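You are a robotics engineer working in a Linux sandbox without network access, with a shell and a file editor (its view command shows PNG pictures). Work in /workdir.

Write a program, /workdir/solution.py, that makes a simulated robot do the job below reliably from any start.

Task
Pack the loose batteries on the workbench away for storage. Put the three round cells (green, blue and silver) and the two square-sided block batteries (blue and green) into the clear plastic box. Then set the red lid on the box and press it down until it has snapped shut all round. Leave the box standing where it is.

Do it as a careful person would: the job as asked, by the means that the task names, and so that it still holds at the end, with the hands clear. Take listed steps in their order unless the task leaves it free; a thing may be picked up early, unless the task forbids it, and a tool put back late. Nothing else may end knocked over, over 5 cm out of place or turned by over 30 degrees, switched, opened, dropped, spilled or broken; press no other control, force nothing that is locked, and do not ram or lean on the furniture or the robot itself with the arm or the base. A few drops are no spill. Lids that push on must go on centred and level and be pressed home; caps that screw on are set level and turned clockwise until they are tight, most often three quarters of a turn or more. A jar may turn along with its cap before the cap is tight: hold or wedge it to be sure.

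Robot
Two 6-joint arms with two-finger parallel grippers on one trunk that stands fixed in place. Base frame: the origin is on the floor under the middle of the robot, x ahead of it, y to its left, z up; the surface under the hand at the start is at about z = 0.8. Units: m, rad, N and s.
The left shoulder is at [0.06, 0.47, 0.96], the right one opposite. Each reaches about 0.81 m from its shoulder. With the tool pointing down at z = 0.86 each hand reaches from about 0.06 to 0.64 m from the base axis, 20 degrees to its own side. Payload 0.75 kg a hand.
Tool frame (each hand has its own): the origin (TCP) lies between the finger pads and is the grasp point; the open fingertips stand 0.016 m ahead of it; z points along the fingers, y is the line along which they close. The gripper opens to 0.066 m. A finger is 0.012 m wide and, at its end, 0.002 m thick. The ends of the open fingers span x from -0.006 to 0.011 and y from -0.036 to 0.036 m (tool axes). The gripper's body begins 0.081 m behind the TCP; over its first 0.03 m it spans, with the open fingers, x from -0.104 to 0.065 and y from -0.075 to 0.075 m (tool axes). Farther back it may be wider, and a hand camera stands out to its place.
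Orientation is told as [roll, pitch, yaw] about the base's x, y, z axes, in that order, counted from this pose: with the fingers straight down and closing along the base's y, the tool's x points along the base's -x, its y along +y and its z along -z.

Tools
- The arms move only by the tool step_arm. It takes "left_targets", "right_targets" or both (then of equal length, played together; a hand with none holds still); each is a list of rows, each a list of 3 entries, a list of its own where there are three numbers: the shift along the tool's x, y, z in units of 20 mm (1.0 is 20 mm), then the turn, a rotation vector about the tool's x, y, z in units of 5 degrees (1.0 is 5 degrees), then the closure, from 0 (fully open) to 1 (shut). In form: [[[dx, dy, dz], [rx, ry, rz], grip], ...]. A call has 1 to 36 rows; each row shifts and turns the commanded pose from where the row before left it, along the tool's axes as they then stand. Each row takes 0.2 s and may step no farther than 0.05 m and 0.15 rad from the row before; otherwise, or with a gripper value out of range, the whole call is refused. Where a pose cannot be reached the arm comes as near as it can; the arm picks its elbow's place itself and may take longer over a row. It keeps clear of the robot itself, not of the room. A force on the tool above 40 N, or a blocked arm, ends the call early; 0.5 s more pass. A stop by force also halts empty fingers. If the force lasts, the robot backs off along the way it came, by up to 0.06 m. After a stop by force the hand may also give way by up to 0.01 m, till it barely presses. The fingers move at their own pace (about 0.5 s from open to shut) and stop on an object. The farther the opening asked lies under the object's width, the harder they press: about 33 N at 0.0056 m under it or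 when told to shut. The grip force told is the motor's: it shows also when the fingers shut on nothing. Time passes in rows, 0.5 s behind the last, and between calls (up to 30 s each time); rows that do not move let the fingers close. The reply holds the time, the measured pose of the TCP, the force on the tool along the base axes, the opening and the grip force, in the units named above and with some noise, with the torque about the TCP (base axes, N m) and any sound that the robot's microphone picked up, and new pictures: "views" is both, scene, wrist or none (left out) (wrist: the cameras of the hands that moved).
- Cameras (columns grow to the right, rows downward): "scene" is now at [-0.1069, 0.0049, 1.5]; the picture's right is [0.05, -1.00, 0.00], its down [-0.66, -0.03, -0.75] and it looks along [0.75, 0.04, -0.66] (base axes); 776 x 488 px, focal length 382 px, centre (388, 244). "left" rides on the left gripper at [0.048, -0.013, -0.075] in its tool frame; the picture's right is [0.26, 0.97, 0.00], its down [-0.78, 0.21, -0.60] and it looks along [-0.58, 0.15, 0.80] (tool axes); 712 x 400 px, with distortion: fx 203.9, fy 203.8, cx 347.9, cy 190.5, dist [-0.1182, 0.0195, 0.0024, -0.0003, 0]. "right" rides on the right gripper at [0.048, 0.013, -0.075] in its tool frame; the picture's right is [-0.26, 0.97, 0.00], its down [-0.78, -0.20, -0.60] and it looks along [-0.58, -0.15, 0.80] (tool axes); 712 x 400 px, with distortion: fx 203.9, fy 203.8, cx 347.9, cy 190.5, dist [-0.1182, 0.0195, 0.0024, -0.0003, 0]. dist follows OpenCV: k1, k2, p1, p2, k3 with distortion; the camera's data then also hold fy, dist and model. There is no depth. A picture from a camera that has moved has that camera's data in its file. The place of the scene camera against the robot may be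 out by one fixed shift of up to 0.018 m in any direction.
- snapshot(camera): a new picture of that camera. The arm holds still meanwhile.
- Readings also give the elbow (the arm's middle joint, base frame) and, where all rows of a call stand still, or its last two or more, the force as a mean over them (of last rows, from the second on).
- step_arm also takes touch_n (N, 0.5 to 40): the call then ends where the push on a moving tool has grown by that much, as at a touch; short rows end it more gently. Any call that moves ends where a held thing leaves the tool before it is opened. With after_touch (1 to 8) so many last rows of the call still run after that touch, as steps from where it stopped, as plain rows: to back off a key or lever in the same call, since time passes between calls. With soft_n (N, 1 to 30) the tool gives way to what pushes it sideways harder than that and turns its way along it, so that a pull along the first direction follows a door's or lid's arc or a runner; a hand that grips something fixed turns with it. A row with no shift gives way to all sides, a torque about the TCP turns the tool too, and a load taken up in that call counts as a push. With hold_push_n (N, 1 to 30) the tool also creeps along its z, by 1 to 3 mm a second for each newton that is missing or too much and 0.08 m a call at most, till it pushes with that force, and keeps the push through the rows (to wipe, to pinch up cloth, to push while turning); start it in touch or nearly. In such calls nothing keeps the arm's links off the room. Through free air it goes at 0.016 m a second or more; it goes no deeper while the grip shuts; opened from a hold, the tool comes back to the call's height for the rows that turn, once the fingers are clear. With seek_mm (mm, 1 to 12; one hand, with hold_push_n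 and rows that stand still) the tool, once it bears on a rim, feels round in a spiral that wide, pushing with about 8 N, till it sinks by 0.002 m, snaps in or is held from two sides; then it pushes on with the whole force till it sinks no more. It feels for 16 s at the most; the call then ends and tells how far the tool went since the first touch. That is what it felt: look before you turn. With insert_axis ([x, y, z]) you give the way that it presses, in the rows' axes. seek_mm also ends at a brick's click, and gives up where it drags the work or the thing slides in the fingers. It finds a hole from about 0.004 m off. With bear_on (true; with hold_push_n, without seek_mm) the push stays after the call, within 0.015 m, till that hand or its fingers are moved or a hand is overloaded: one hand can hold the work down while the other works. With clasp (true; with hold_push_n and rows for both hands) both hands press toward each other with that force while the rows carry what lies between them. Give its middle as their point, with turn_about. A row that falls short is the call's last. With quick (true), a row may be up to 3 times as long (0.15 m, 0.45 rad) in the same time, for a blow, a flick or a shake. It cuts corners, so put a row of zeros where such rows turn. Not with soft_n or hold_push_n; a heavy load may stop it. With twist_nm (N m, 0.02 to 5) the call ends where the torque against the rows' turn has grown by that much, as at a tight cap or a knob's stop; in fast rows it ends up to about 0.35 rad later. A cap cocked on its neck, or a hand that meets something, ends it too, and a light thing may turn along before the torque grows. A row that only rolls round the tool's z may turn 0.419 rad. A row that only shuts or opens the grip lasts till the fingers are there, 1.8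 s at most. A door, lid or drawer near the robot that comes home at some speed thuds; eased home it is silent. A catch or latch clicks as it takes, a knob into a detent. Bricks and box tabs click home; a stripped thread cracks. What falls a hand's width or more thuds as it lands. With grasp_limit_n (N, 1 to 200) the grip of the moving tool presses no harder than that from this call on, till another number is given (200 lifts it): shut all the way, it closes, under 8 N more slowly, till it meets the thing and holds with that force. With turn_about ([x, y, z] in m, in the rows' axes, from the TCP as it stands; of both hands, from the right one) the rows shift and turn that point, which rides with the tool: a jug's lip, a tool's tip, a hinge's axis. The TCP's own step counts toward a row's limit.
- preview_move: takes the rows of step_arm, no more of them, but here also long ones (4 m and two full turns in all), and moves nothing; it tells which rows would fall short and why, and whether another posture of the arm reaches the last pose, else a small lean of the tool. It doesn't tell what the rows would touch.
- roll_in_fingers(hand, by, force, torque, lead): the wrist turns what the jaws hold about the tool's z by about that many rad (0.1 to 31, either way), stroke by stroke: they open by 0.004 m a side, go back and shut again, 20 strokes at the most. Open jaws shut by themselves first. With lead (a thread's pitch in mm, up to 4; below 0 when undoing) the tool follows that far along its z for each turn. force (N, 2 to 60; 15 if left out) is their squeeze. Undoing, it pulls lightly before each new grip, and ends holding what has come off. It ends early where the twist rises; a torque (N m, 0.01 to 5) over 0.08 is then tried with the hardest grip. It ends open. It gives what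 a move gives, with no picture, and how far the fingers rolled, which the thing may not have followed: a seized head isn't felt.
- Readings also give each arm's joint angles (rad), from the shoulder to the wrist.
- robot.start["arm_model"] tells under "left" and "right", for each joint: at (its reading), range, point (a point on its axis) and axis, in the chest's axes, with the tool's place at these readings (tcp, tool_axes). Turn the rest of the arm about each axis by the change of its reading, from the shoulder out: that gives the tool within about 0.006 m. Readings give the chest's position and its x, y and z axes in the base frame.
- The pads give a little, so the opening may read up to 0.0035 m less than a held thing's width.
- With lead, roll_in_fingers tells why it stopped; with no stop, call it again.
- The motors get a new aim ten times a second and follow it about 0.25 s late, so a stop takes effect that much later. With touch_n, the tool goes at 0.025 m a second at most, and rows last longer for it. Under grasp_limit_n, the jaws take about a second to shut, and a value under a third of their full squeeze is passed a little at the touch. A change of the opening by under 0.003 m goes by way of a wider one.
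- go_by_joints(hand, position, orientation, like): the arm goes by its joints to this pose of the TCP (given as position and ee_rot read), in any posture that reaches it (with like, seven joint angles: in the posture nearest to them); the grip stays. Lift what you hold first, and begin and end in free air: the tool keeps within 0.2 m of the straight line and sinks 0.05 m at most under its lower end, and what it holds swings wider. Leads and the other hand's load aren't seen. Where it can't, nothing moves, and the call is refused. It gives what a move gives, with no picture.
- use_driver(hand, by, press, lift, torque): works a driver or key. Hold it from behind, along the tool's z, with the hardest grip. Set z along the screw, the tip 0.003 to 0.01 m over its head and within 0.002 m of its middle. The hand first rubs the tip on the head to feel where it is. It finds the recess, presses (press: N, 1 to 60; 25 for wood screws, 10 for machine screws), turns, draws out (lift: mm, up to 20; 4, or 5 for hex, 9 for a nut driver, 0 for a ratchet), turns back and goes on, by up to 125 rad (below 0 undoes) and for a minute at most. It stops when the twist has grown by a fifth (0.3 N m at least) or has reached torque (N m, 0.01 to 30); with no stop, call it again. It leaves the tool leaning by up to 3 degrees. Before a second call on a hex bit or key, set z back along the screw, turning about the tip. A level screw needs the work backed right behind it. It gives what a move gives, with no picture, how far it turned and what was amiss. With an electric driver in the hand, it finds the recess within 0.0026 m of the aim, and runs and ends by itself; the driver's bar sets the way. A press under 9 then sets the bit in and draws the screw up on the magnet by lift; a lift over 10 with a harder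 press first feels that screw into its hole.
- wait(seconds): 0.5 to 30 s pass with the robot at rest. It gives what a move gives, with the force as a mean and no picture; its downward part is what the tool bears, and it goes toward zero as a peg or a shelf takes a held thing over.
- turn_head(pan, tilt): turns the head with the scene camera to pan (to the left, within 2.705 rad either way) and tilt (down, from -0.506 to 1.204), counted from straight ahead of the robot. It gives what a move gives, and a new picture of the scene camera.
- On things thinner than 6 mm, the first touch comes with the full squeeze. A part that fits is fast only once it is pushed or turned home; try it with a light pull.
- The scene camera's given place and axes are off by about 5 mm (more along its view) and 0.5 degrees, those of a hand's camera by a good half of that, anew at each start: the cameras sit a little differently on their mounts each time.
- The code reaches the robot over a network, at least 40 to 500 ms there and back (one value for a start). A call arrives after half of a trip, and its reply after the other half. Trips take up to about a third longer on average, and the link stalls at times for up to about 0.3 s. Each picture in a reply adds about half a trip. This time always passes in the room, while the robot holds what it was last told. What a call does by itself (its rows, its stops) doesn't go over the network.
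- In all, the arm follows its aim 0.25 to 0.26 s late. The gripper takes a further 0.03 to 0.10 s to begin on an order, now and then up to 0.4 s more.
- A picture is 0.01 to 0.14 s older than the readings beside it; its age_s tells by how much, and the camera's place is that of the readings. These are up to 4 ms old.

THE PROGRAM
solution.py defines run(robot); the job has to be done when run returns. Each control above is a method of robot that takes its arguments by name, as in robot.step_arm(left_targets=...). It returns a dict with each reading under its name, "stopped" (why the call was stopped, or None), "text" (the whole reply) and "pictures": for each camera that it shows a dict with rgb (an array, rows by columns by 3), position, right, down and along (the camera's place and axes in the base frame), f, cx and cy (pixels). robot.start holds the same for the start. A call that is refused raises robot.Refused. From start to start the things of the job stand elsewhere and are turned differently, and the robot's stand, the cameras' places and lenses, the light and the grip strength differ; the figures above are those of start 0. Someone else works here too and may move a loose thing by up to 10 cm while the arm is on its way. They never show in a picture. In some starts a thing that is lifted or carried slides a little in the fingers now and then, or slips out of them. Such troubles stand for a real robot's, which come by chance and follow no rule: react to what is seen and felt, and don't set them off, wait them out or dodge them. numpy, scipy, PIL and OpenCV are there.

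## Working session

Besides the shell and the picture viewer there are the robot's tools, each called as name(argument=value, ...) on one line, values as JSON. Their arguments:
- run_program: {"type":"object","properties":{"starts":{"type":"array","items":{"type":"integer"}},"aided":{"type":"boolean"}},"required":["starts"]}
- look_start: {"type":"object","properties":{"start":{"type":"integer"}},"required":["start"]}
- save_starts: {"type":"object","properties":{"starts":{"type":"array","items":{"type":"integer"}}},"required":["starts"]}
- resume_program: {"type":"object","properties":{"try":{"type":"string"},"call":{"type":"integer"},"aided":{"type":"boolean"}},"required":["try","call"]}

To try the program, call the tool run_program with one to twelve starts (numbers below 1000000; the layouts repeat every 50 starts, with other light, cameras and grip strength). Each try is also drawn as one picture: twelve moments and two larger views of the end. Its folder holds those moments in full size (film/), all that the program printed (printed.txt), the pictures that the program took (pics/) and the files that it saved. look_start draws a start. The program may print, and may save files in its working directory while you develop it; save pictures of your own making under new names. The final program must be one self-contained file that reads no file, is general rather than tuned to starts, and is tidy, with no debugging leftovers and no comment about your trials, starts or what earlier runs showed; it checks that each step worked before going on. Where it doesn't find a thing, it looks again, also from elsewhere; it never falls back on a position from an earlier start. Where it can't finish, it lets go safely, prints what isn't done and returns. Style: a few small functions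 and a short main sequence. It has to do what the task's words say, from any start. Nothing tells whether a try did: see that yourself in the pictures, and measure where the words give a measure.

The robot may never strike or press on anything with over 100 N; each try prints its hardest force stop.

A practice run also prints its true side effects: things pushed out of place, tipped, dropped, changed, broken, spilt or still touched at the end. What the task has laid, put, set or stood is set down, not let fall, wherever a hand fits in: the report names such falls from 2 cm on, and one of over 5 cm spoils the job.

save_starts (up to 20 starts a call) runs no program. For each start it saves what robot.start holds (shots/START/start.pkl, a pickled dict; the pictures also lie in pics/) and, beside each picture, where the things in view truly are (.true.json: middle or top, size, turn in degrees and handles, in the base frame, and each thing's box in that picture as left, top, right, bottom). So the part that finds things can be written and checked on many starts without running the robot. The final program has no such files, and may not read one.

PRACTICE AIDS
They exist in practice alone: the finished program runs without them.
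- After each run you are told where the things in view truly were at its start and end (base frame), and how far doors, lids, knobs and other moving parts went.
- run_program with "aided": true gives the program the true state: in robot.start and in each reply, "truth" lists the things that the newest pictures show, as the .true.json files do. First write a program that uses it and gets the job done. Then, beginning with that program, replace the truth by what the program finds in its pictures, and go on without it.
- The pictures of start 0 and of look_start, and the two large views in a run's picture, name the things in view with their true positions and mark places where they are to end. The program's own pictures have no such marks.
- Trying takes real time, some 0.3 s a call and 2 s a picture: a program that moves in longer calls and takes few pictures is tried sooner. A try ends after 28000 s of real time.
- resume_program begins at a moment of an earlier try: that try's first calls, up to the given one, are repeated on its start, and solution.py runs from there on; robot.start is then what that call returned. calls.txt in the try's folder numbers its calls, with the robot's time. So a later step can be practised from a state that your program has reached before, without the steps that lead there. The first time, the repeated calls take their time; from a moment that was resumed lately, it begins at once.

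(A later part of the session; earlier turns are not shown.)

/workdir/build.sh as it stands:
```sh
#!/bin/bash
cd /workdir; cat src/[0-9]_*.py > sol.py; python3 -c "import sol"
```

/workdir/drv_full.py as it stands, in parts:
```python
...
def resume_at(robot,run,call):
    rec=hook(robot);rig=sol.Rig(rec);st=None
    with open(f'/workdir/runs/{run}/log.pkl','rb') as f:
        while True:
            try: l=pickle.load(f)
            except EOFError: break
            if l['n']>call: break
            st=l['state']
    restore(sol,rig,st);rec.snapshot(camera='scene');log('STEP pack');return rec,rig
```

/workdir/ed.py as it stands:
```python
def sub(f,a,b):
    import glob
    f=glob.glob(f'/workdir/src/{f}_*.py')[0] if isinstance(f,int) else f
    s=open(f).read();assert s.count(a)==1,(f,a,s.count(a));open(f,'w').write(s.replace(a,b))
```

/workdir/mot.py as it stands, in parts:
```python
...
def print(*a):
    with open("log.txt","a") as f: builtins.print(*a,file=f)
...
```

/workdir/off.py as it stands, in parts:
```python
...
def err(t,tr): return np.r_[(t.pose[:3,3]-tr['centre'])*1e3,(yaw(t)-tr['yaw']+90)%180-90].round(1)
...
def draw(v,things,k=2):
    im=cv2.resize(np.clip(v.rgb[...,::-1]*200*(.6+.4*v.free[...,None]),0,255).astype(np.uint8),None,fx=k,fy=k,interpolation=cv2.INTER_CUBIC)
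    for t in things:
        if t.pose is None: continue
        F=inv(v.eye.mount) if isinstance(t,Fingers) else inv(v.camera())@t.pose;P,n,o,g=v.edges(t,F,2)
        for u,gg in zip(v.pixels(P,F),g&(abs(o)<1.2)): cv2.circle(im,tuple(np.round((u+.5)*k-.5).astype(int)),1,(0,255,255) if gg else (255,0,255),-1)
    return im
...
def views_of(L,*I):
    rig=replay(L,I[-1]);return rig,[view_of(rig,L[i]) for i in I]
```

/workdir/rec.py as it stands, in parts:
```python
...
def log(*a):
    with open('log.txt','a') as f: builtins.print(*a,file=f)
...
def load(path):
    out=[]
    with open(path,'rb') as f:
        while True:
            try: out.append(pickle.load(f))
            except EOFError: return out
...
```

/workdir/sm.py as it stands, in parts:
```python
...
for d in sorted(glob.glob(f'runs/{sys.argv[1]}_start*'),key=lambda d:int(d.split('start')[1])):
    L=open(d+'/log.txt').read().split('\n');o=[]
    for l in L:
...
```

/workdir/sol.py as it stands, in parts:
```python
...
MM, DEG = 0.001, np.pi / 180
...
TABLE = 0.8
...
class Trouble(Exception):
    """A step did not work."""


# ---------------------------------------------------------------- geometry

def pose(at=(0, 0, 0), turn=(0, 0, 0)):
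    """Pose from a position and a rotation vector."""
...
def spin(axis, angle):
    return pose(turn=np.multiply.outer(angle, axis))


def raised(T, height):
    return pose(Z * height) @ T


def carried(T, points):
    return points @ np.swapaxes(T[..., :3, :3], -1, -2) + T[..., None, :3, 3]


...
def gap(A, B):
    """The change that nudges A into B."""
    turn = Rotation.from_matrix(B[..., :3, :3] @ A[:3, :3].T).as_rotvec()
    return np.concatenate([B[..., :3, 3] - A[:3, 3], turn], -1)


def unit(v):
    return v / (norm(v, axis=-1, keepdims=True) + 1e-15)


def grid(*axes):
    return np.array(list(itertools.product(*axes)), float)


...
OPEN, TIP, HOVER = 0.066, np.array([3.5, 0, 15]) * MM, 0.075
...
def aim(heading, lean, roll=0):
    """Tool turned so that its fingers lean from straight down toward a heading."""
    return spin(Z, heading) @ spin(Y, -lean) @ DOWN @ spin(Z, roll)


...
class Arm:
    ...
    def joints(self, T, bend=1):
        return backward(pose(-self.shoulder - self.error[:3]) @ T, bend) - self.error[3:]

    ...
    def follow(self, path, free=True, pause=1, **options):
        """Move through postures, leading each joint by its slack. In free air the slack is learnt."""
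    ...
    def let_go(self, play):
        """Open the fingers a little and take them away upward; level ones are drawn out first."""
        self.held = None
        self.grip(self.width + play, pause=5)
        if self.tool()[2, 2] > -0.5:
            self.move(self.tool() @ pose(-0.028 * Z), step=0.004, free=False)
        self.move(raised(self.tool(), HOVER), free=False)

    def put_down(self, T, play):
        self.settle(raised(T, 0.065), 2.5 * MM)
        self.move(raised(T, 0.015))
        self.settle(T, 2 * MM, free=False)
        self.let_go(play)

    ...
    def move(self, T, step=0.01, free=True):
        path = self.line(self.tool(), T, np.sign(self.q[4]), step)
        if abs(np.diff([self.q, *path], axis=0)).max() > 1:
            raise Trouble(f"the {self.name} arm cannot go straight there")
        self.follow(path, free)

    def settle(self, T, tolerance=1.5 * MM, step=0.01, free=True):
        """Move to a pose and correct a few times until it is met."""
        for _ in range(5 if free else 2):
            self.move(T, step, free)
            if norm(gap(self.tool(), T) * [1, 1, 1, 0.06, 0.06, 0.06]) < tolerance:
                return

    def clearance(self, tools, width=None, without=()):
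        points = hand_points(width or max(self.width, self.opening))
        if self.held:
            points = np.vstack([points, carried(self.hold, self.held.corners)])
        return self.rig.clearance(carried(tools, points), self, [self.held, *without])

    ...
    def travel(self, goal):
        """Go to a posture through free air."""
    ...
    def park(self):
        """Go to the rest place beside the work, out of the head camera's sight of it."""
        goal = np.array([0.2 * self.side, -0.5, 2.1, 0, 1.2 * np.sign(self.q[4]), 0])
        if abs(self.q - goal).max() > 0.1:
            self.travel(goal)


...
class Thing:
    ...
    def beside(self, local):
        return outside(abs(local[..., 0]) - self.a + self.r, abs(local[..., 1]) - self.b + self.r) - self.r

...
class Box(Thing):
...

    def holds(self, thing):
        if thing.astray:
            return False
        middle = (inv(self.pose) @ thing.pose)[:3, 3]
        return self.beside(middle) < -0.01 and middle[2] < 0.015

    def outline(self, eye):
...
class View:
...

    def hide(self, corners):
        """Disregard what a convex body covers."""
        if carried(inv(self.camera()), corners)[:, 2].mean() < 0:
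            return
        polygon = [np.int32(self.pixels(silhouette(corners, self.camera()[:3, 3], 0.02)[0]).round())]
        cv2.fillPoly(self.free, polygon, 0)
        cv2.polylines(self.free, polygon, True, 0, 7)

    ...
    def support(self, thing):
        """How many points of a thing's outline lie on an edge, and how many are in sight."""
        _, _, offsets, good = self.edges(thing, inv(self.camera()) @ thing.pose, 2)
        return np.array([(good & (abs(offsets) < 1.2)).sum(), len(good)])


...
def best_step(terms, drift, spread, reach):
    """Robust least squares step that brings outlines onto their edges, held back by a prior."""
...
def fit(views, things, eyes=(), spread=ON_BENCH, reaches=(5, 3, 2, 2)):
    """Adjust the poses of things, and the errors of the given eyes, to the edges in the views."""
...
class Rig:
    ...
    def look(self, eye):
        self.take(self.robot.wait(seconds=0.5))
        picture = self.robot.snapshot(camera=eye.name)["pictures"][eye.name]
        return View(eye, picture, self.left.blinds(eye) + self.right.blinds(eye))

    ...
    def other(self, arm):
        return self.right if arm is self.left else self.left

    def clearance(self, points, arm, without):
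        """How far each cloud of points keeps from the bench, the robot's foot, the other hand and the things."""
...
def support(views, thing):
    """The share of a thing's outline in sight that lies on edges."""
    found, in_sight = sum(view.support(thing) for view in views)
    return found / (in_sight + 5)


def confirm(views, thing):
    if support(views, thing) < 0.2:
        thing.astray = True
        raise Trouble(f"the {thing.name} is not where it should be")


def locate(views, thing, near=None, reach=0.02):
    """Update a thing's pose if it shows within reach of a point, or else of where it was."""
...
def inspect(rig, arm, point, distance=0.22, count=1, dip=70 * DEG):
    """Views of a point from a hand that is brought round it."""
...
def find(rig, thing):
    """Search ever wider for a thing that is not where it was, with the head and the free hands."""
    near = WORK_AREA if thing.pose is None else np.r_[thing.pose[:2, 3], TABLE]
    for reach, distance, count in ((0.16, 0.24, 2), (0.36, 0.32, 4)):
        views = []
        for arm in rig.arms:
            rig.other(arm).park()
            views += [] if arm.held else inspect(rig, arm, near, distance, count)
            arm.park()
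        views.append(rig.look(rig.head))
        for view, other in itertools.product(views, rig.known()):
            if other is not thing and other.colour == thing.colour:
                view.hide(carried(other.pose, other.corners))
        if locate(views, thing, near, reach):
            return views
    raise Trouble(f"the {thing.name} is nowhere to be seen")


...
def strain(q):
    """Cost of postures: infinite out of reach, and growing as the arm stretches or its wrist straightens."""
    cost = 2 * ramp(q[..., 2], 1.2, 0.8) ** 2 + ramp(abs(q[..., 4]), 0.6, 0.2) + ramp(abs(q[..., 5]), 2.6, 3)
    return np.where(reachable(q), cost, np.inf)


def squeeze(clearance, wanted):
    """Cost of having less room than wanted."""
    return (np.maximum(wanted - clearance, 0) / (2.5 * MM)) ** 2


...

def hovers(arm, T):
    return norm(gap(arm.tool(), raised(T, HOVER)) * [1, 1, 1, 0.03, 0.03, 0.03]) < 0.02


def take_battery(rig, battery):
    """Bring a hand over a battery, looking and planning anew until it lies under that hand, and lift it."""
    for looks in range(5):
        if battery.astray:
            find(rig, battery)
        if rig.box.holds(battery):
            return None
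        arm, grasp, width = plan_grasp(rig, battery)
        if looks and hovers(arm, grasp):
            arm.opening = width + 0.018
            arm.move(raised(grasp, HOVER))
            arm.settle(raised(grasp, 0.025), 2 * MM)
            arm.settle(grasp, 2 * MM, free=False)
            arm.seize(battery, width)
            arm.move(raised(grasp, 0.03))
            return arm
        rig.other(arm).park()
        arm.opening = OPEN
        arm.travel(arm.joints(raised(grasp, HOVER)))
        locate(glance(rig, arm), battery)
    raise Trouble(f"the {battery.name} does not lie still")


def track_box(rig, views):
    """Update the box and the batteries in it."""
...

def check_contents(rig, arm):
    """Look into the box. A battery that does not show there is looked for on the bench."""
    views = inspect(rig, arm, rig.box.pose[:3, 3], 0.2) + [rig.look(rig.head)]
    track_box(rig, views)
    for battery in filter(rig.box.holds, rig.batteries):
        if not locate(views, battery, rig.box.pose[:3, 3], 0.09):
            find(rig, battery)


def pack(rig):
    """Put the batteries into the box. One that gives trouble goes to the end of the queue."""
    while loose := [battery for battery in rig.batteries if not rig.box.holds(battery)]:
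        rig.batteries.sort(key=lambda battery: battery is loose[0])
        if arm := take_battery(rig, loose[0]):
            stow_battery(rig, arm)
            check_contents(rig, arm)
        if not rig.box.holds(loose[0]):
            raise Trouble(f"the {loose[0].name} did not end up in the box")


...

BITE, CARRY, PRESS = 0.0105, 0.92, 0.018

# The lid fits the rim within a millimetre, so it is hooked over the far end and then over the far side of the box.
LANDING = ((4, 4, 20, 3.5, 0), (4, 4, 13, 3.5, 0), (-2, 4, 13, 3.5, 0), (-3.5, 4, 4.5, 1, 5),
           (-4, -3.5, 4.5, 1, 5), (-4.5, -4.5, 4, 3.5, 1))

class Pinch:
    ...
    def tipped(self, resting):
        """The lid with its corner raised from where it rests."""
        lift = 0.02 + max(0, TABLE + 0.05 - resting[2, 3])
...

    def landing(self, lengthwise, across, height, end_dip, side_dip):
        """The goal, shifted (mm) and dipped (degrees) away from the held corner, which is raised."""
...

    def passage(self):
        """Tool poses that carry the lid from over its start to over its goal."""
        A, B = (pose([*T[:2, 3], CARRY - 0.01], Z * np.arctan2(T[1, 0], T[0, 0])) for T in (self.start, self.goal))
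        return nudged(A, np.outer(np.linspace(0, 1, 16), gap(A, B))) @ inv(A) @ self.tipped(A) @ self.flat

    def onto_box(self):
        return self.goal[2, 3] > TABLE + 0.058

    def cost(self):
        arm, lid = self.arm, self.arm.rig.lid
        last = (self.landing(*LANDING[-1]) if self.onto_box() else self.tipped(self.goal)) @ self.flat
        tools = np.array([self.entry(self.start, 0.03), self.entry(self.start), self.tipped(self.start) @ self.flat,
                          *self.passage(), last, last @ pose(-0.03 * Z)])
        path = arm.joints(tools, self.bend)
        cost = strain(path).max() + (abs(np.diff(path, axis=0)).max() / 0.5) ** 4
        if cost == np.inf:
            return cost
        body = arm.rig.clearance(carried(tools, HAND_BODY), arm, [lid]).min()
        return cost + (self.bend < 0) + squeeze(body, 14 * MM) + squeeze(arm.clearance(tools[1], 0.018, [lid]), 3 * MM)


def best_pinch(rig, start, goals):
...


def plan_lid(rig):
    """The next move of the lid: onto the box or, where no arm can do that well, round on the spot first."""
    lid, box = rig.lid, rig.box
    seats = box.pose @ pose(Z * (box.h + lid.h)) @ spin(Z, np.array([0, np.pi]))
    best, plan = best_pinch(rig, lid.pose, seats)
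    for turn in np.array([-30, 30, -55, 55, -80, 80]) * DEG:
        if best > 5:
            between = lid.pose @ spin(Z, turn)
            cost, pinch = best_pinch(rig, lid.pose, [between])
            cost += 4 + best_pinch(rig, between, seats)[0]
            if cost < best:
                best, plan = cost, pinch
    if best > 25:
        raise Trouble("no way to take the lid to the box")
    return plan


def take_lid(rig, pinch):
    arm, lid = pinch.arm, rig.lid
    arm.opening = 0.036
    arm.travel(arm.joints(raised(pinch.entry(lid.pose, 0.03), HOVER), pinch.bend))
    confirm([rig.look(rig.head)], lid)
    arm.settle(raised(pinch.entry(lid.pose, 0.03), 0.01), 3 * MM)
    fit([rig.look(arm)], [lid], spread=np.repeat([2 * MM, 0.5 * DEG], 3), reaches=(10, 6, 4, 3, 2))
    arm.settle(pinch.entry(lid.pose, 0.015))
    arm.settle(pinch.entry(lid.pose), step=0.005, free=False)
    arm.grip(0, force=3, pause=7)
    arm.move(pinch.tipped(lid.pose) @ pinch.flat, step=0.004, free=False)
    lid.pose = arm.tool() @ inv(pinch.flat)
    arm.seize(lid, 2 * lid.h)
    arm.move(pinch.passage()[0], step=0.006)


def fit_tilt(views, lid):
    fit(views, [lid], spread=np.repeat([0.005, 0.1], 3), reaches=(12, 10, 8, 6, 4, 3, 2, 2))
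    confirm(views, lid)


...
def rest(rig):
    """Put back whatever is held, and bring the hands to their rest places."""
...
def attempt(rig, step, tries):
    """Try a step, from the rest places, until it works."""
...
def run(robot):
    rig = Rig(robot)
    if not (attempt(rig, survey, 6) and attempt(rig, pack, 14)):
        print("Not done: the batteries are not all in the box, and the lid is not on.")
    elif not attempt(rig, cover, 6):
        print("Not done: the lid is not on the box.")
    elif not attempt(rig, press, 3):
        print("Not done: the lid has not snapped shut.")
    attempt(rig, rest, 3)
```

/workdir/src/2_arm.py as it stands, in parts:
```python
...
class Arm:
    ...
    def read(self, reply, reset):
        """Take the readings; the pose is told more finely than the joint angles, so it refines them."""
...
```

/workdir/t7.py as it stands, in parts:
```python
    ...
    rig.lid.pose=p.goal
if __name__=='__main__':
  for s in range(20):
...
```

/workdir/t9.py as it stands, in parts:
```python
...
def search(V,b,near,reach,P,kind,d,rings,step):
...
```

```bash
cd /workdir && cat > t11.py <<'E'
from off import *
import re,pickle
def part(path,I):
    out={}
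    with open(path,'rb') as f:
        for i in range(max(I)+1):
            l=pickle.load(f)
            if i in I: out[i]=l
    return out
if __name__=='__main__':
  for d in sorted(glob.glob('runs/037_*')):
    txt=open(d+'/log.txt').read().split('\n')
    P=[int(l.split()[3]) for i,l in enumerate(txt) if l.startswith('  fit') and l.count('/')==3 and not txt[i-1].startswith('  loc')][:5]
    if not P: continue
    L=part(d+'/log.pkl',{p-k for p in P for k in range(3)})
    g=[l for l in txt if 'loc' in l and 'red lid' in l][1];print(d,re.search(r'ERR.*?\]',g)[0])
    for p in P:
        rig,V=views_of(L,p-2,p-1,p);lid=rig.lid;p0=lid.pose;o=[];tr=L[p]['T']['lid']
        for vs in (V,[V[0],V[2]],[V[2]]):
            lid.pose=p0;fit(vs,[lid],spread=np.repeat([0.005, 0.1], 3), reaches=(12, 10, 8, 6, 4, 3, 2, 2))
            o.append('%s t%+.1f %s'%(err(lid,tr),np.degrees(np.arccos(lid.pose[2,2]))-tr['tilt'],' '.join('%d'%(100*support([v],lid)) for v in V)))
        print(' ',p,re.sub(' +',' ',' | '.join(o)))
E
python3 t11.py
```

```text
runs/037_start0 ERR [ 1.1  1.9 -0.1]
  68 [ 6.9 1.4 -1.1 -0.3] t-0.2 30 73 11 | [-0.8 -0.2 -1.1 0.6] t-1.1 63 2 32 | [-1.5 5.9 -1.9 5.4] t-1.2 23 0 31
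  95 [1.3 2.1 0.9 1.5] t-1.1 64 59 67 | [1.7 2. 0.9 0.5] t-1.2 54 43 78 | [ 1.9 1.9 0.9 -0.2] t-1.1 58 32 76
  99 [3.1 1.7 0.7 1.5] t-1.3 64 59 57 | [1.4 1.6 0.8 1.1] t-1.5 54 42 69 | [1.9 1.1 0.7 1.2] t-1.5 73 44 67
  128 [2.6 2.1 0.8 0.4] t+0.0 68 77 16 | [2.2 2.1 4. 0.8] t-1.9 31 11 53 | [ 3.1 -1.9 3.2 2.6] t-2.2 8 1 47
  156 [ 4.2 -0.3 -0.5 1.5] t-0.9 31 50 66 | [ 1.5 1.4 -0. -0.1] t-0.7 62 26 77 | [ 1.7 0.7 -0.1 -0.5] t-0.8 50 26 75
runs/037_start1 ERR [ 2.1 -1.6 -0.1]
  68 [ 3.3 -2.3 -1.9 1.7] t-0.3 62 75 26 | [ 0.5 -3.2 -1.5 0.8] t-0.6 56 34 40 | [-0.7 0.5 -2.7 4.8] t-0.4 16 3 39
  98 [ 1.6 -2.4 -0.2 -0.4] t+0.4 77 64 32 | [ 4.1 -2.5 -4.6 1.9] t+3.6 68 21 41 | [ 5.1 -4.1 -3.2 3.9] t+2.6 56 15 43
  102 [ 2.2 -3. 0.3 0.1] t+0.4 72 79 36 | [ 2.7 -2.2 -1.9 1.1] t+1.7 73 53 42 | [ 4.5 -3.5 -4.9 3.8] t+3.9 66 23 50
runs/037_start10 ERR [-0.4 -1.8 -0.1]
  70 [ 0.1 -2.1 -0.3 0.2] t+0.6 48 54 63 | [ 8. -7.3 1.4 1.3] t+0.4 39 20 57 | [ 6.9 -9.9 2.2 0.8] t+0.8 0 1 66
  97 [ 0.1 -2.3 0.3 -0.1] t+0.2 74 72 25 | [ 0. -2.4 0.9 -0.1] t-0.2 72 54 31 | [ 0.4 -4.2 0.9 2.6] t-0.2 47 25 30
  101 [ 0.5 -2.3 0.6 0.7] t+0.4 74 79 25 | [ 1. -2.3 1.2 0.7] t-0.1 66 70 33 | [-0.1 -0.8 1.5 0.5] t-0.1 60 53 32
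runs/037_start14 ERR [ 2.2 -1.9 -0.1]
  70 [ 3.1 -2. -1.4 0.5] t-0.1 54 75 41 | [ 2.1 -1.5 -1.4 1. ] t+0.4 59 43 55 | [ 1.8 -4. -0.9 1.3] t+0.4 36 20 65
  96 [ 1.7 -1.3 0.1 0.7] t+1.1 73 57 18 | [ 3.6 -1.8 -2.1 -0.8] t+2.7 69 18 33 | [ 3.9 -6.2 0.6 2.9] t+0.7 19 4 34
  100 [ 1.3 -1.7 0.1 0.9] t+1.4 70 67 13 | [ 4.2 -2.2 -1.7 -0.5] t+2.6 66 22 31 | [ 4.7 -3.5 -1.8 0.1] t+2.6 55 31 33
runs/037_start3 ERR [ 1.1  0.4 -0.1]
  67 [1.2 1.1 0.2 0.6] t-1.1 68 58 42 | [ 3.7 0.3 0.7 -0. ] t-0.8 53 11 61 | [ 3. -1.2 -0.1 -0.7] t-0.3 66 25 61
  96 [0.8 0.4 0.4 0.7] t+0.8 79 68 27 | [ 2. -0.2 -1. -0.4] t+1.8 74 28 35 | [ 5.8 -8.2 1.8 7.3] t-0.3 15 3 34
  100 [ 1.2 -0.1 -0.4 0.7] t+1.3 73 82 26 | [ 2.4 -0. -0.7 -0. ] t+1.5 72 52 31 | [ 4.6 -4. -1.1 2.8] t+1.5 27 14 35
  134 [ 0.8 0.7 -1. 0.5] t-0.2 76 69 35 | [ 1.1 0.5 -0.4 0.1] t+0.6 76 31 66 | [ 1.5 0.5 -0.3 -0.5] t+0.8 76 26 63
  138 [ 0.8 0.9 -0.2 0.5] t+0.5 69 65 48 | [ 0.9 0.2 0.1 -0. ] t+1.1 70 46 66 | [ 2. 1. -0. -0.1] t+1.3 72 38 66
runs/037_start4 ERR [ 6.9 -2.9 -0.1]
  72 [ 5.3 -1.9 0.3 0.2] t+0.7 55 64 20 | [ 5.8 -2.4 -1.6 -0.6] t+1.6 73 31 28 | [ 7.4 1.6 -10.8 -4.9] t+8.0 54 6 11
  76 [ 6.2 -2.5 -0.3 0.3] t+1.5 76 84 25 | [ 7.2 -3. -2.4 -1.5] t+3.0 84 28 26 | [ 6.5 -3.6 -1.4 0.3] t+2.3 71 63 23
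  109 [ 5.8 -3.5 0.4 0.3] t-0.9 70 81 37 | [4.9 2.4 0.2 0.6] t-1.2 23 7 65 | [4.9 2.7 0.2 0.8] t-1.2 23 7 63
  113 [ 7. -3.7 0.3 -0.3] t-0.1 42 70 32 | [ 3.4 2. -0.3 -1.2] t-0.5 32 4 62 | [ 6.2 1.9 0.1 -0.6] t-0.5 12 5 62
  144 [ 5.6 -2.9 -0.4 -0.5] t-1.0 54 86 38 | [ 5.4 -2.8 -0.5 -0.5] t-0.8 52 67 40 | [ 5.8 -0.6 0. 1.8] t-0.8 55 25 43
```

```bash
cd /workdir && python3 - <<'E'
from ed import sub
sub(4,"    drift = np.concatenate([np.zeros(6 * len(things)), *(eye.error for eye in eyes)])","    drift = np.concatenate([np.zeros(6 * len(things)), *(eye.error - eye.expected for eye in eyes)])")
sub(4,"            eye.error = drift[slots[eye]].copy()","            eye.error = eye.error + step[slots[eye]]")
sub(4,"        self.error = np.zeros(6)","        self.error = self.expected = np.zeros(6)")
sub(2,"        self.error = np.zeros(9)","        self.error = self.expected = np.zeros(9)")
sub(4,"    def camera(self, error=None):",'''    def loosened(self):
        """A copy whose camera may be fitted anew, a little off its calibration."""
        view, eye = copy.copy(self), copy.copy(self.eye)
        view.eye, eye.expected, eye.spread = eye, eye.error, 0.15 * eye.spread
        return view

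    def camera(self, error=None):''')
E
./build.sh; cat > t12.py <<'E'
from t11 import *
A={0:[],1:[]}
for d in sorted(glob.glob('runs/037_*')):
    txt=open(d+'/log.txt').read().split('\n')
    P=[(int(l.split()[3]),l.count('/'),int(txt[i-1].startswith('  loc'))) for i,l in enumerate(txt) if l.startswith('  fit') and l.count('/')>=3][:9]
    if not P: continue
    L=part(d+'/log.pkl',{p-k for p,n,_ in P for k in range(n)});R=[]
    for p,n,rest_ in P:
        rig,V=views_of(L,*range(p-n+1,p+1));lid=rig.lid;tr=L[p]['T']['lid']
        if rest_: locate(V,lid,reach=.05)
        p0=lid.pose;o=[]
        for k in (0,.15,.07):
            lid.pose=p0;vs=[v.loosened() for v in V]
            for v in vs: v.eye.spread=v.eye.spread/.15*k
            fit(vs,[lid],[v.eye for v in vs] if k else (),spread=np.repeat([0.005, 0.1], 3), reaches=(12, 10, 8, 6, 4, 3, 2, 2))
            o.append([*err(lid,tr),np.degrees(np.arccos(lid.pose[2,2]))-tr['tilt'],support(vs,lid)*100])
        R.append(o)
    R=np.array(R);R[...,:2]-=np.median(R[...,:2],axis=0)
    for r,(p,n,rest_) in zip(R,P):
        A[rest_].append(r)
        if abs(r[:,:5]).max()>2.2: print(d[9:],p,rest_,*[re.sub(' +',' ',str(x.round(1))) for x in r])
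for k in A: a=np.array(A[k]);print(k,len(a));print(np.sqrt((a**2).mean(0)))
E
python3 t12.py
```

```text
start0 68 0 [ 4.3 -0.5 -1.1 -0.3 -0.2 45.1] [-0.4 0.5 -2.2 0.3 -0.8 66.4] [-0.5 0.5 -1.5 0.6 -1.2 62.9]
start0 128 0 [ 0. 0.2 0.8 0.4 0. 55. ] [ 0.6 2.2 -2.3 0.5 -0.9 70.2] [ 0.2 -1.4 -0. 0.8 -0.9 72.3]
start0 156 0 [ 1.6 -2.2 -0.5 1.5 -0.9 55.3] [ 0.2 -3.2 1.3 -0.1 0.1 77.9] [ 0.5 -3.6 0.5 0.3 -0.2 71.8]
start4 52 1 [-0.1 -0.5 -0.6 -2.3 2. 31. ] [ 0.3 -0.6 -0.5 -0.1 0.5 56.5] [ 0. -0.8 -0.6 -0.1 0.5 57.3]
start4 72 0 [-0.3 0.6 0.3 0.2 0.7 46.9] [-4.2 1.6 0.6 0.9 1.7 43. ] [-3.8 2.3 0.1 1.1 1.7 42.4]
start4 109 0 [ 0.2 -1. 0.4 0.3 -0.9 63.3] [-2.3 2.4 0.8 0.2 -1.2 72.4] [-2. 2.3 0.6 -0.2 -1.3 71.3]
0 24
[[ 1.11  0.66  0.7   0.78  0.82 57.17]
 [ 1.38  1.21  1.08  0.47  0.7  66.5 ]
 [ 1.11  1.22  0.74  0.6   0.74 65.47]]
1 24
[[ 0.58  0.37  0.85  0.65  0.76 59.88]
 [ 0.46  0.34  0.54  0.29  0.37 72.  ]
 [ 0.35  0.33  0.55  0.32  0.37 71.16]]
```

```bash
cd /workdir && cat > t13.py <<'E'
from t11 import *
ims=[]
for d,p in (('4',72),('4',109),('14',100),('1',102)):
    L=part(f'runs/037_start{d}/log.pkl',{p-2,p-1,p});rig,V=views_of(L,p-2,p-1,p);lid=rig.lid
    fit(V,[lid],spread=np.repeat([0.005, 0.1], 3), reaches=(12, 10, 8, 6, 4, 3, 2, 2))
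    ims.append(draw(V[2],[lid],3)[:750,800:1300])
cv2.imwrite('v/m.png',np.hstack(ims))
E
python3 t13.py
```

```text
(no output)
```

View /workdir/v/m.png

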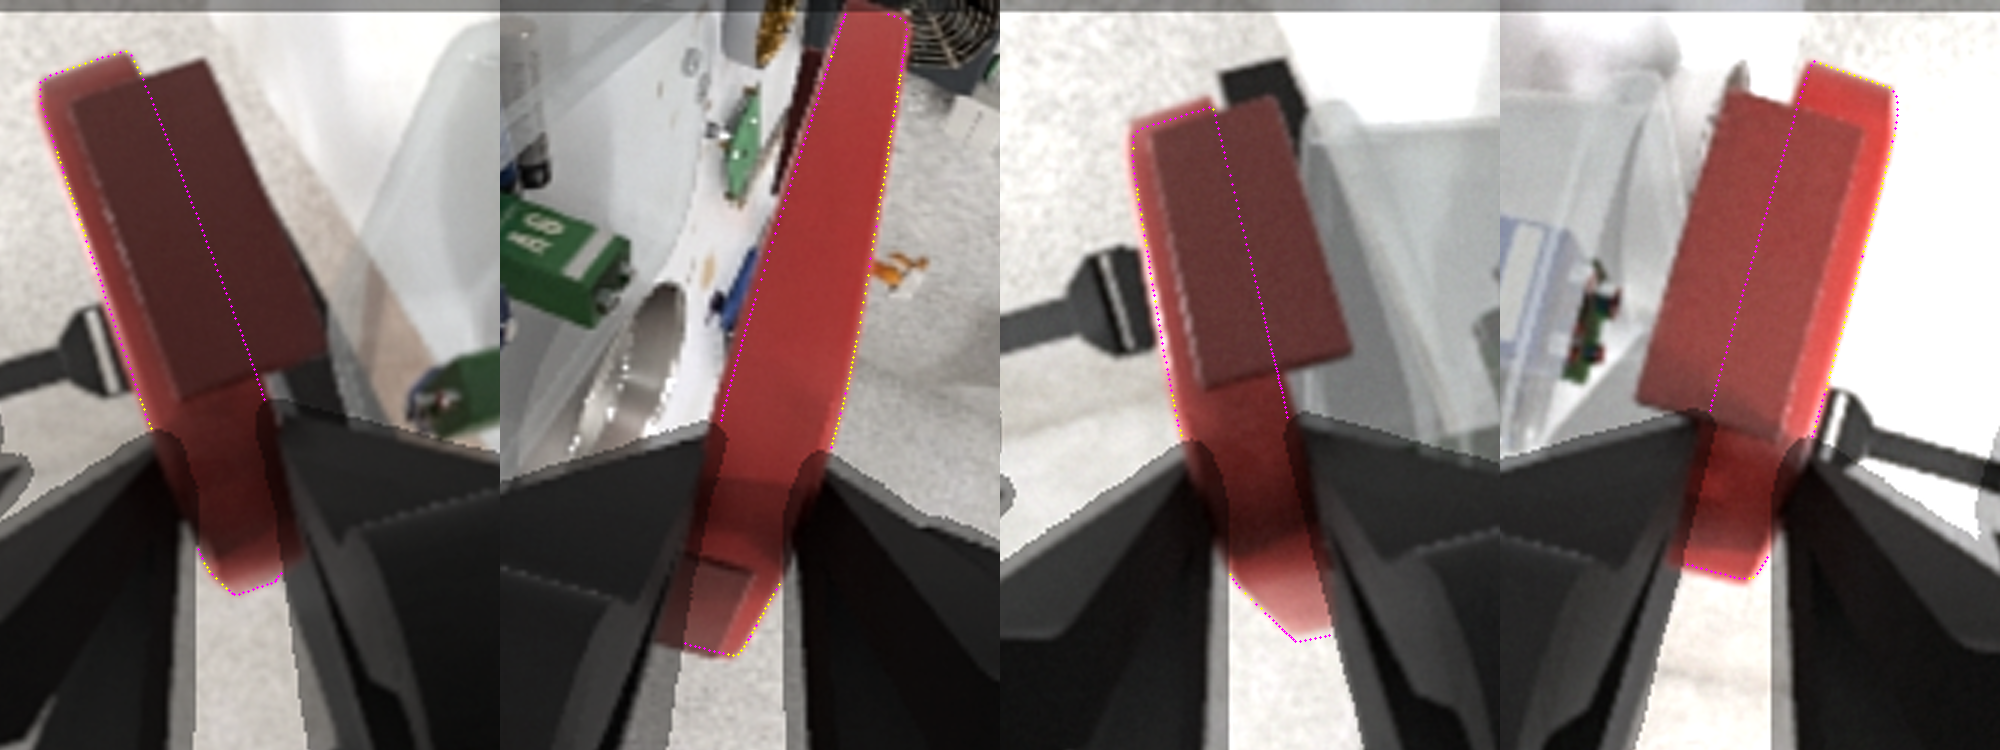

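```bash
cd /workdir && python3 - <<'E'
from ed import sub
sub(4,"""                terms.append((J, offsets))
        step = best_step(terms, drift, np.concatenate(spreads), reach)""","""                trust = min(1, norm((back @ thing.pose)[:3, 3]) / 0.22) ** 2
                terms.append((trust * J, trust * offsets))
        step = best_step(terms, drift, np.concatenate(spreads), reach)""")
E
./build.sh; python3 t12.py
```

```text
start0 68 0 [ 4.4 -0.4 -1.1 -0.4 -0.1 46.4] [ 0. 1. -2.5 0.3 -0.8 64.5] [-0.4 0.7 -1.5 0.3 -1. 61.1]
start0 79 1 [-1.4 0.2 0.7 0.3 2.3 34.9] [ 0.4 0.2 0.4 0.2 0.1 54.3] [ 0.4 0.2 0.3 0.2 0.1 53.7]
start0 156 0 [ 0. -0.2 0.3 -0.2 0.6 60.3] [ 0.4 -2.7 1.2 -0. 0.3 74. ] [ 0.2 -2.4 0.4 0.4 0.2 67.1]
start4 72 0 [-0.1 0.6 0.1 0.3 0.6 48.3] [-4.2 2. 0.5 0.9 1.7 45.3] [-3.4 1.9 -0.4 1.1 1.9 45.6]
start4 109 0 [ 0.3 -0.9 0.2 0.5 -0.7 59.2] [-2.2 2.3 1.1 0. -1.3 74.5] [-1.3 1.4 0.1 -0.4 -1.4 69. ]
0 24
[[ 1.05  0.48  0.66  0.57  0.72 57.16]
 [ 1.3   1.05  0.97  0.48  0.69 66.18]
 [ 0.94  0.91  0.7   0.58  0.71 64.76]]
1 24
[[ 0.58  0.35  0.84  0.64  0.82 59.57]
 [ 0.39  0.34  0.52  0.3   0.37 71.82]
 [ 0.36  0.34  0.56  0.33  0.37 70.38]]
```

```bash
cd /workdir && sed -i 's/for k in (0,.15,.07)/for k in (.015,.025,.04)/' t12.py && python3 t12.py
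```

```text
start0 68 0 [ 2.5 0.3 -0.9 -0.3 -0.4 52.2] [ 1.6 0.5 -1. 0. -0.6 53.1] [-0.2 0.6 -1.1 0.5 -1. 61.6]
start4 72 0 [-3.6 2.1 -1.1 1.1 1.5 37.8] [-0.1 0.6 0. 0.5 0.5 49.9] [-2.9 1.8 -1.2 1.2 1.9 40.4]
0 24
[[ 1.08  0.57  0.67  0.55  0.68 59.03]
 [ 0.62  0.41  0.6   0.51  0.54 60.51]
 [ 0.81  0.6   0.63  0.6   0.69 62.09]]
1 24
[[ 0.4   0.34  0.66  0.37  0.43 67.51]
 [ 0.4   0.38  0.62  0.36  0.39 68.76]
 [ 0.33  0.34  0.58  0.36  0.37 69.61]]
```

```bash
cd /workdir && python3 - <<'E'
from ed import sub
sub(4,"""                trust = min(1, norm((back @ thing.pose)[:3, 3]) / 0.22) ** 2
                terms.append((trust * J, trust * offsets))
""","""                terms.append((J, offsets))
""")
E
./build.sh; python3 t12.py
```

```text
start0 68 0 [ 2.6 0.4 -1.1 -0. -0.6 48.9] [-1. 0.1 -1. 0.7 -1.3 59.5] [-1. 0.3 -1.1 0.8 -1.2 64. ]
start4 72 0 [-0.2 0.5 0.1 0.4 0.6 49.5] [-0.2 0.6 0.1 0.4 0.6 52. ] [-2.9 1.7 -0.7 1.2 1.6 39.1]
0 24
[[ 0.76  0.46  0.61  0.72  0.71 59.72]
 [ 0.65  0.64  0.61  0.67  0.67 61.9 ]
 [ 0.82  0.8   0.64  0.71  0.74 63.92]]
1 24
[[ 0.4   0.37  0.63  0.36  0.41 68.34]
 [ 0.38  0.37  0.61  0.37  0.37 69.14]
 [ 0.4   0.37  0.58  0.35  0.36 70.32]]
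```

```bash
cd /workdir && python3 - <<'E'
from ed import sub
sub(4,"0.15 * eye.spread","0.025 * eye.spread")
sub(4,'''    def hide(self, corners):
        """Disregard what a convex body covers."""''','''    def hide(self, corners):
        """Disregard what a convex body covers."""''')
sub(6,'''    if support(views, thing) < 0.2:
''','''    found, in_sight = sum(view.support(thing) for view in views)
    if found < 0.2 * in_sight - 3:
''')
sub(3,'''        if thing.astray:
            return False
        middle = (inv(self.pose) @ thing.pose)[:3, 3]
        return self.beside(middle) < -0.01 and middle[2] < 0.015
''','''        return not thing.astray and self.spans(thing)
''')
sub(3,'''    def holds(self, thing):
''','''    def spans(self, thing):
        return thing.pose is not None and self.beside((inv(self.pose) @ thing.pose)[:3, 3]) < -0.01

    def holds(self, thing):
''')
sub(7,'''def hovers(arm, T):''','''def find_battery(rig, battery):
    """Search for a battery. One that was last over the box and shows nowhere lies hidden in it."""
    try:
        find(rig, battery)
    except Missing:
        if not rig.box.spans(battery):
            raise
        battery.pose, battery.astray = raised(battery.pose, TABLE + 0.015 - battery.pose[2, 3]), False


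def hovers(arm, T):''')
sub(7,'''        if battery.astray:
            find(rig, battery)''','''        if battery.astray:
            find_battery(rig, battery)''')
s=open('src/7_pack.py').read()
a=s.index('def check_contents');b=s.index('def pack')
s=s[:a]+'''def check_contents(rig, arm, newest):
    """Look where the batteries lie in the box. If the newest does not show there, it is searched for."""
    views = inspect(rig, arm, rig.box.pose[:3, 3], 0.2) + [rig.look(rig.head)]
    track_box(rig, views)
    for battery in filter(rig.box.holds, rig.batteries):
        if not locate(views, battery, reach=0.035) and battery is newest:
            find_battery(rig, battery)
        battery.astray = False


'''+s[b:]
open('src/7_pack.py','w').write(s)
sub(7,"check_contents(rig, arm)\n","check_contents(rig, arm, loose[0])\n")
sub(1,'''    """A step did not work."""
''','''    """A step did not work."""


class Missing(Trouble):
    """A thing was searched for in vain."""
''')
sub(6,'raise Trouble(f"the {thing.name} is nowhere','raise Missing(f"the {thing.name} is nowhere')

sub(8,'BITE, CARRY, PRESS = 0.0105, 0.92, 0.018\n','BITE, CARRY = 0.0105, 0.91\nSPOTS = grid((0, 40, -40), (0,), (6,)) * MM\n')
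sub(8,'CARRY - 0.01','CARRY')
sub(8,'''LANDING = ((4, 4, 20, 3.5, 0), (4, 4, 13, 3.5, 0), (-2, 4, 13, 3.5, 0), (-3.5, 4, 4.5, 1, 5),
           (-4, -3.5, 4.5, 1, 5), (-4.5, -4.5, 4, 3.5, 1))''','''LANDING = ((4, 4, 22, 4.5, 0), (4, 4, 13, 4.5, 0), (-2, 4, 13, 4.5, 0), (-3.5, 4, 5.5, 2, 7),
           (-4, -3.5, 5.5, 2, 7), (-4.5, -4.5, 5.5, 5, 2))''')
sub(8,'''        return cost + (self.bend < 0) + squeeze(body, 14 * MM) + squeeze(arm.clearance(tools[1], 0.018, [lid]), 3 * MM)
''','''        fingers = min(arm.clearance(tools[1], 0.018, [lid]), box.beside(carried(inv(box.pose) @ tools[1], TIP[None])[0]))
        return cost + (self.bend < 0) + squeeze(body, 14 * MM) + squeeze(fingers, 3 * MM)
''')
sub(8,"arm, lid = self.arm, self.arm.rig.lid","arm, lid, box = self.arm, self.arm.rig.lid, self.arm.rig.box")
s=open('src/8_lid.py').read()
a=s.index('def plan_lid');b=s.index('def take_lid')
s=s[:a]+'''def seats(rig):
    """The two poses of the lid on the rim of the box, the nearer first."""
    poses = rig.box.pose @ pose(Z * (rig.box.h + rig.lid.h)) @ spin(Z, np.array([0, np.pi]))
    return sorted(poses, key=lambda T: -T[:3, 0] @ rig.lid.pose[:3, 0])


def plan_lid(rig):
    """The next move of the lid: onto the box or, where no arm can do that well, round on the spot first."""
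    best, plan = best_pinch(rig, rig.lid.pose, seats(rig))
    for turn in np.array([-30, 30, -55, 55, -80, 80]) * DEG:
        if best > 5 and not rig.box.spans(rig.lid):
            between = rig.lid.pose @ spin(Z, turn)
            cost, pinch = best_pinch(rig, rig.lid.pose, [between])
            cost += 4 + best_pinch(rig, between, seats(rig))[0]
            if cost < best:
                best, plan = cost, pinch
    if best > 40:
        raise Trouble("no way to take the lid to the box")
    return plan


'''+s[b:]
a=s.index('def fit_tilt')
s=s[:a]+'''def fit_lid(views, lid):
    """Fit the lid's pose with its tilt, and then mask it in the views."""
    loose = [view.loosened() for view in views]
    fit(loose, [lid], [view.eye for view in loose], np.repeat([0.005, 0.1], 3), (12, 10, 8, 6, 4, 3, 2, 2))
    confirm(loose, lid)
    for view in views:
        view.hide(carried(lid.pose, lid.corners))


def glimpse_box(rig, views):
    """Under the lid the box shows poorly, so it is updated only if it has clearly moved."""
    twin = copy.copy(rig.box)
    if locate(views, twin, reach=0.15) and norm(gap(twin.pose, rig.box.pose)[:3]) > 0.004:
        track_box(rig, views)


def watch_lid(rig, arm):
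    """See with all cameras how the lid sits in the fingers."""
    views = [rig.look(eye) for eye in (rig.head, rig.other(arm), arm)]
    fit_lid(views, rig.lid)
    arm.hold = inv(arm.tool()) @ rig.lid.pose
    return views[:2]


def hook_on(rig, pinch):
    arm = pinch.arm
    glimpse_box(rig, watch_lid(rig, arm))
    if norm(gap(pinch.goal, seats(rig)[0]) * [1, 1, 1, 0, 0, 0.1]) > 0.03:
        raise Trouble("the box was moved")
    pinch.goal = seats(rig)[0]
    first, *others = (pinch.landing(*stage) for stage in LANDING)
    arm.move(first @ inv(arm.hold))
    watch_lid(rig, arm)
    arm.settle(first @ inv(arm.hold))
    for stage in others:
        arm.move(stage @ inv(arm.hold), step=0.003, free=False)
    arm.let_go(0.006)


def move_lid(rig):
    pinch = plan_lid(rig)
    arm = pinch.arm
    take_lid(rig, pinch)
    arm.follow(arm.joints(pinch.passage(), pinch.bend))
    inspect(rig, rig.other(arm), rig.lid.pose[:3, 3], dip=35 * DEG)
    if pinch.onto_box():
        hook_on(rig, pinch)
    else:
        watch_lid(rig, arm)
        arm.put_down(pinch.tipped(pinch.goal) @ inv(arm.hold), OPEN)


def stroke(rig, spot, depth, shifts=()):
    """Bear on a spot with shut fingers, then go through some shifts. The arm yields outward, so it is aimed inward."""
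    options = []
    for arm, lean in itertools.product(rig.arms, np.arange(0, 41, 5) * DEG):
        outward = unit((spot - arm.shoulder) * [1, 1, 0])
        tool = pose(spot) @ aim(np.arctan2(outward[1], outward[0]), lean) @ pose(-TIP)
        options.append((strain(arm.joints(tool)) + (lean / 0.5) ** 2, arm, tool, outward))
    _, arm, tool, outward = min(options, key=lambda option: option[0])
    rig.other(arm).park()
    arm.opening = 0
    arm.travel(arm.joints(raised(tool, 0.04)))
    arm.settle(raised(tool, 0.012), 3 * MM)
    tool = pose(-depth * (Z + 0.2 * outward)) @ tool
    arm.move(tool, step=0.008, free=False)
    for shift in shifts:
        arm.move(pose(shift) @ tool, step=0.003, free=False)
    arm.move(raised(arm.tool(), 0.04), free=False)


def ease_in(rig, depth):
    """Slide a lid that is caught on the rim toward its place and its high side, and waggle it there."""
    spots = carried(rig.lid.pose, SPOTS)
    misses = (carried(seats(rig)[0], SPOTS) - spots) * [1, 1, 0]
    k = np.argmax(norm(misses, axis=1) + [0.003, 0, 0])
    uphill = -rig.lid.pose[:3, 2] * [1, 1, 0]
    shift = misses[k] + 0.008 * uphill / max(norm(uphill), 2 * DEG)
    aside = 0.003 * np.cross(unit(shift), Z)
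    stroke(rig, spots[k], depth, (shift, shift + aside, shift - aside))


def look_at_lid(rig):
    views = find(rig, rig.lid)
    fit_lid(views, rig.lid)
    (glimpse_box if rig.box.spans(rig.lid) else track_box)(rig, views)


def seated(rig):
    """Whether the lid lies on the box with no side caught on the rim."""
    corners = carried(inv(rig.box.pose) @ rig.lid.pose, rig.lid.corners)
    return norm(corners.mean(0)[:2]) < 0.02 and corners[:, 2].max() < rig.box.h + 0.0125


def cover(rig):
    """Move the lid until it is seen to be seated on the box."""
    depths = itertools.cycle((0.005, 0.007, 0.01))
    for _ in range(7):
        look_at_lid(rig)
        if seated(rig):
            return
        if (abs(carried(inv(seats(rig)[0]) @ rig.lid.pose, SPOTS) - SPOTS) < (0.01, 0.025, 0.02)).all():
            ease_in(rig, next(depths))
        else:
            move_lid(rig)
        rest(rig)
    raise Trouble("the lid does not seat")


def press(rig):
    """Press on the middle of the lid and toward each end, ever harder, until it has snapped and lies flat."""
    for depth in (0.018, 0.024, 0.03):
        if not seated(rig):
            cover(rig)
        for spot in carried(rig.lid.pose, SPOTS):
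            stroke(rig, spot, depth)
        look_at_lid(rig)
        if rig.snaps and seated(rig):
            return
    raise Trouble("the lid did not snap shut")


'''
open('src/8_lid.py','w').write(s)
sub(9,"attempt(rig, cover, 6)","attempt(rig, cover, 5)")
sub(9,"attempt(rig, press, 3)","attempt(rig, press, 2)")
E
./build.sh; python3 t7.py | head -8; python3 - <<'E'
import ast,builtins
src=open('/workdir/sol.py').read();t=ast.parse(src)
import symtable
st=symtable.symtable(src,'sol','exec');G={s.get_name() for s in st.get_symbols() if s.is_assigned() or s.is_imported() or s.is_namespace()}
used=set()
def walk(s):
    for y in s.get_symbols():
        if y.is_global() and y.is_referenced():
            used.add(y.get_name())
            if y.get_name() not in G and not hasattr(builtins,y.get_name()): print('undefined',s.get_name(),y.get_name())
    for c in s.get_children(): walk(c)
walk(st);print('unused',G-used)
E
```

```text
0 9 [ 0.38 -0.02] [ 0.41 -0.24]    r b1 r1 az 118>89 cost 0.3 clr [13. 18.] q [ 1.5  1.   1.7 -0.9] [ 2.1  1.4  1.4 -1. ] 2s
    r b-1 r1 az 104>53 cost 2.8 clr [13. 17.] q [ 1.9 -2.  -1.5  2.1] [ 2.4  0.1 -1.1  1.6] 2s
1 54 [0.29 0.06] [ 0.31 -0.14]    r b1 r1 az 134>80 cost 1.9 clr [13. 14.] q [ 1.7  1.   1.6 -1. ] [ 2.7  2.1  1.4 -1.4] 2s
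    l b1 r-1 az -117>-98 cost 0.5 clr [13. 19.] q [ 1.2 -1.4  1.1  0.5] [ 2.3 -1.8  1.3  1.2] 2s
2 112 [0.39 0.01] [ 0.41 -0.19]    r b1 r1 az 62>91 cost 0.3 clr [13. 18.] q [ 2.5  2.1  1.1 -1.4] [ 2.   1.4  1.4 -1.1] 2s
    l b1 r-1 az -32>-40 cost 1.1 clr [13. 19.] q [1.3 1.7 0.7 2.6] [2.3 2.6 1.1 1.7] 2s
3 4 [0.28 0.03] [ 0.31 -0.14]    r b1 r-1 az 118>149 cost 0.3 clr [13. 18.] q [2.  1.2 1.4 2.1] [1.3 1.  1.9 2.4] 2s
    r b1 r-1 az 76>140 cost 2.9 clr [13. 17.] q [2.6 2.1 1.1 1.7] [1.  1.3 1.7 2.6] 2s
unused {'run'}
```

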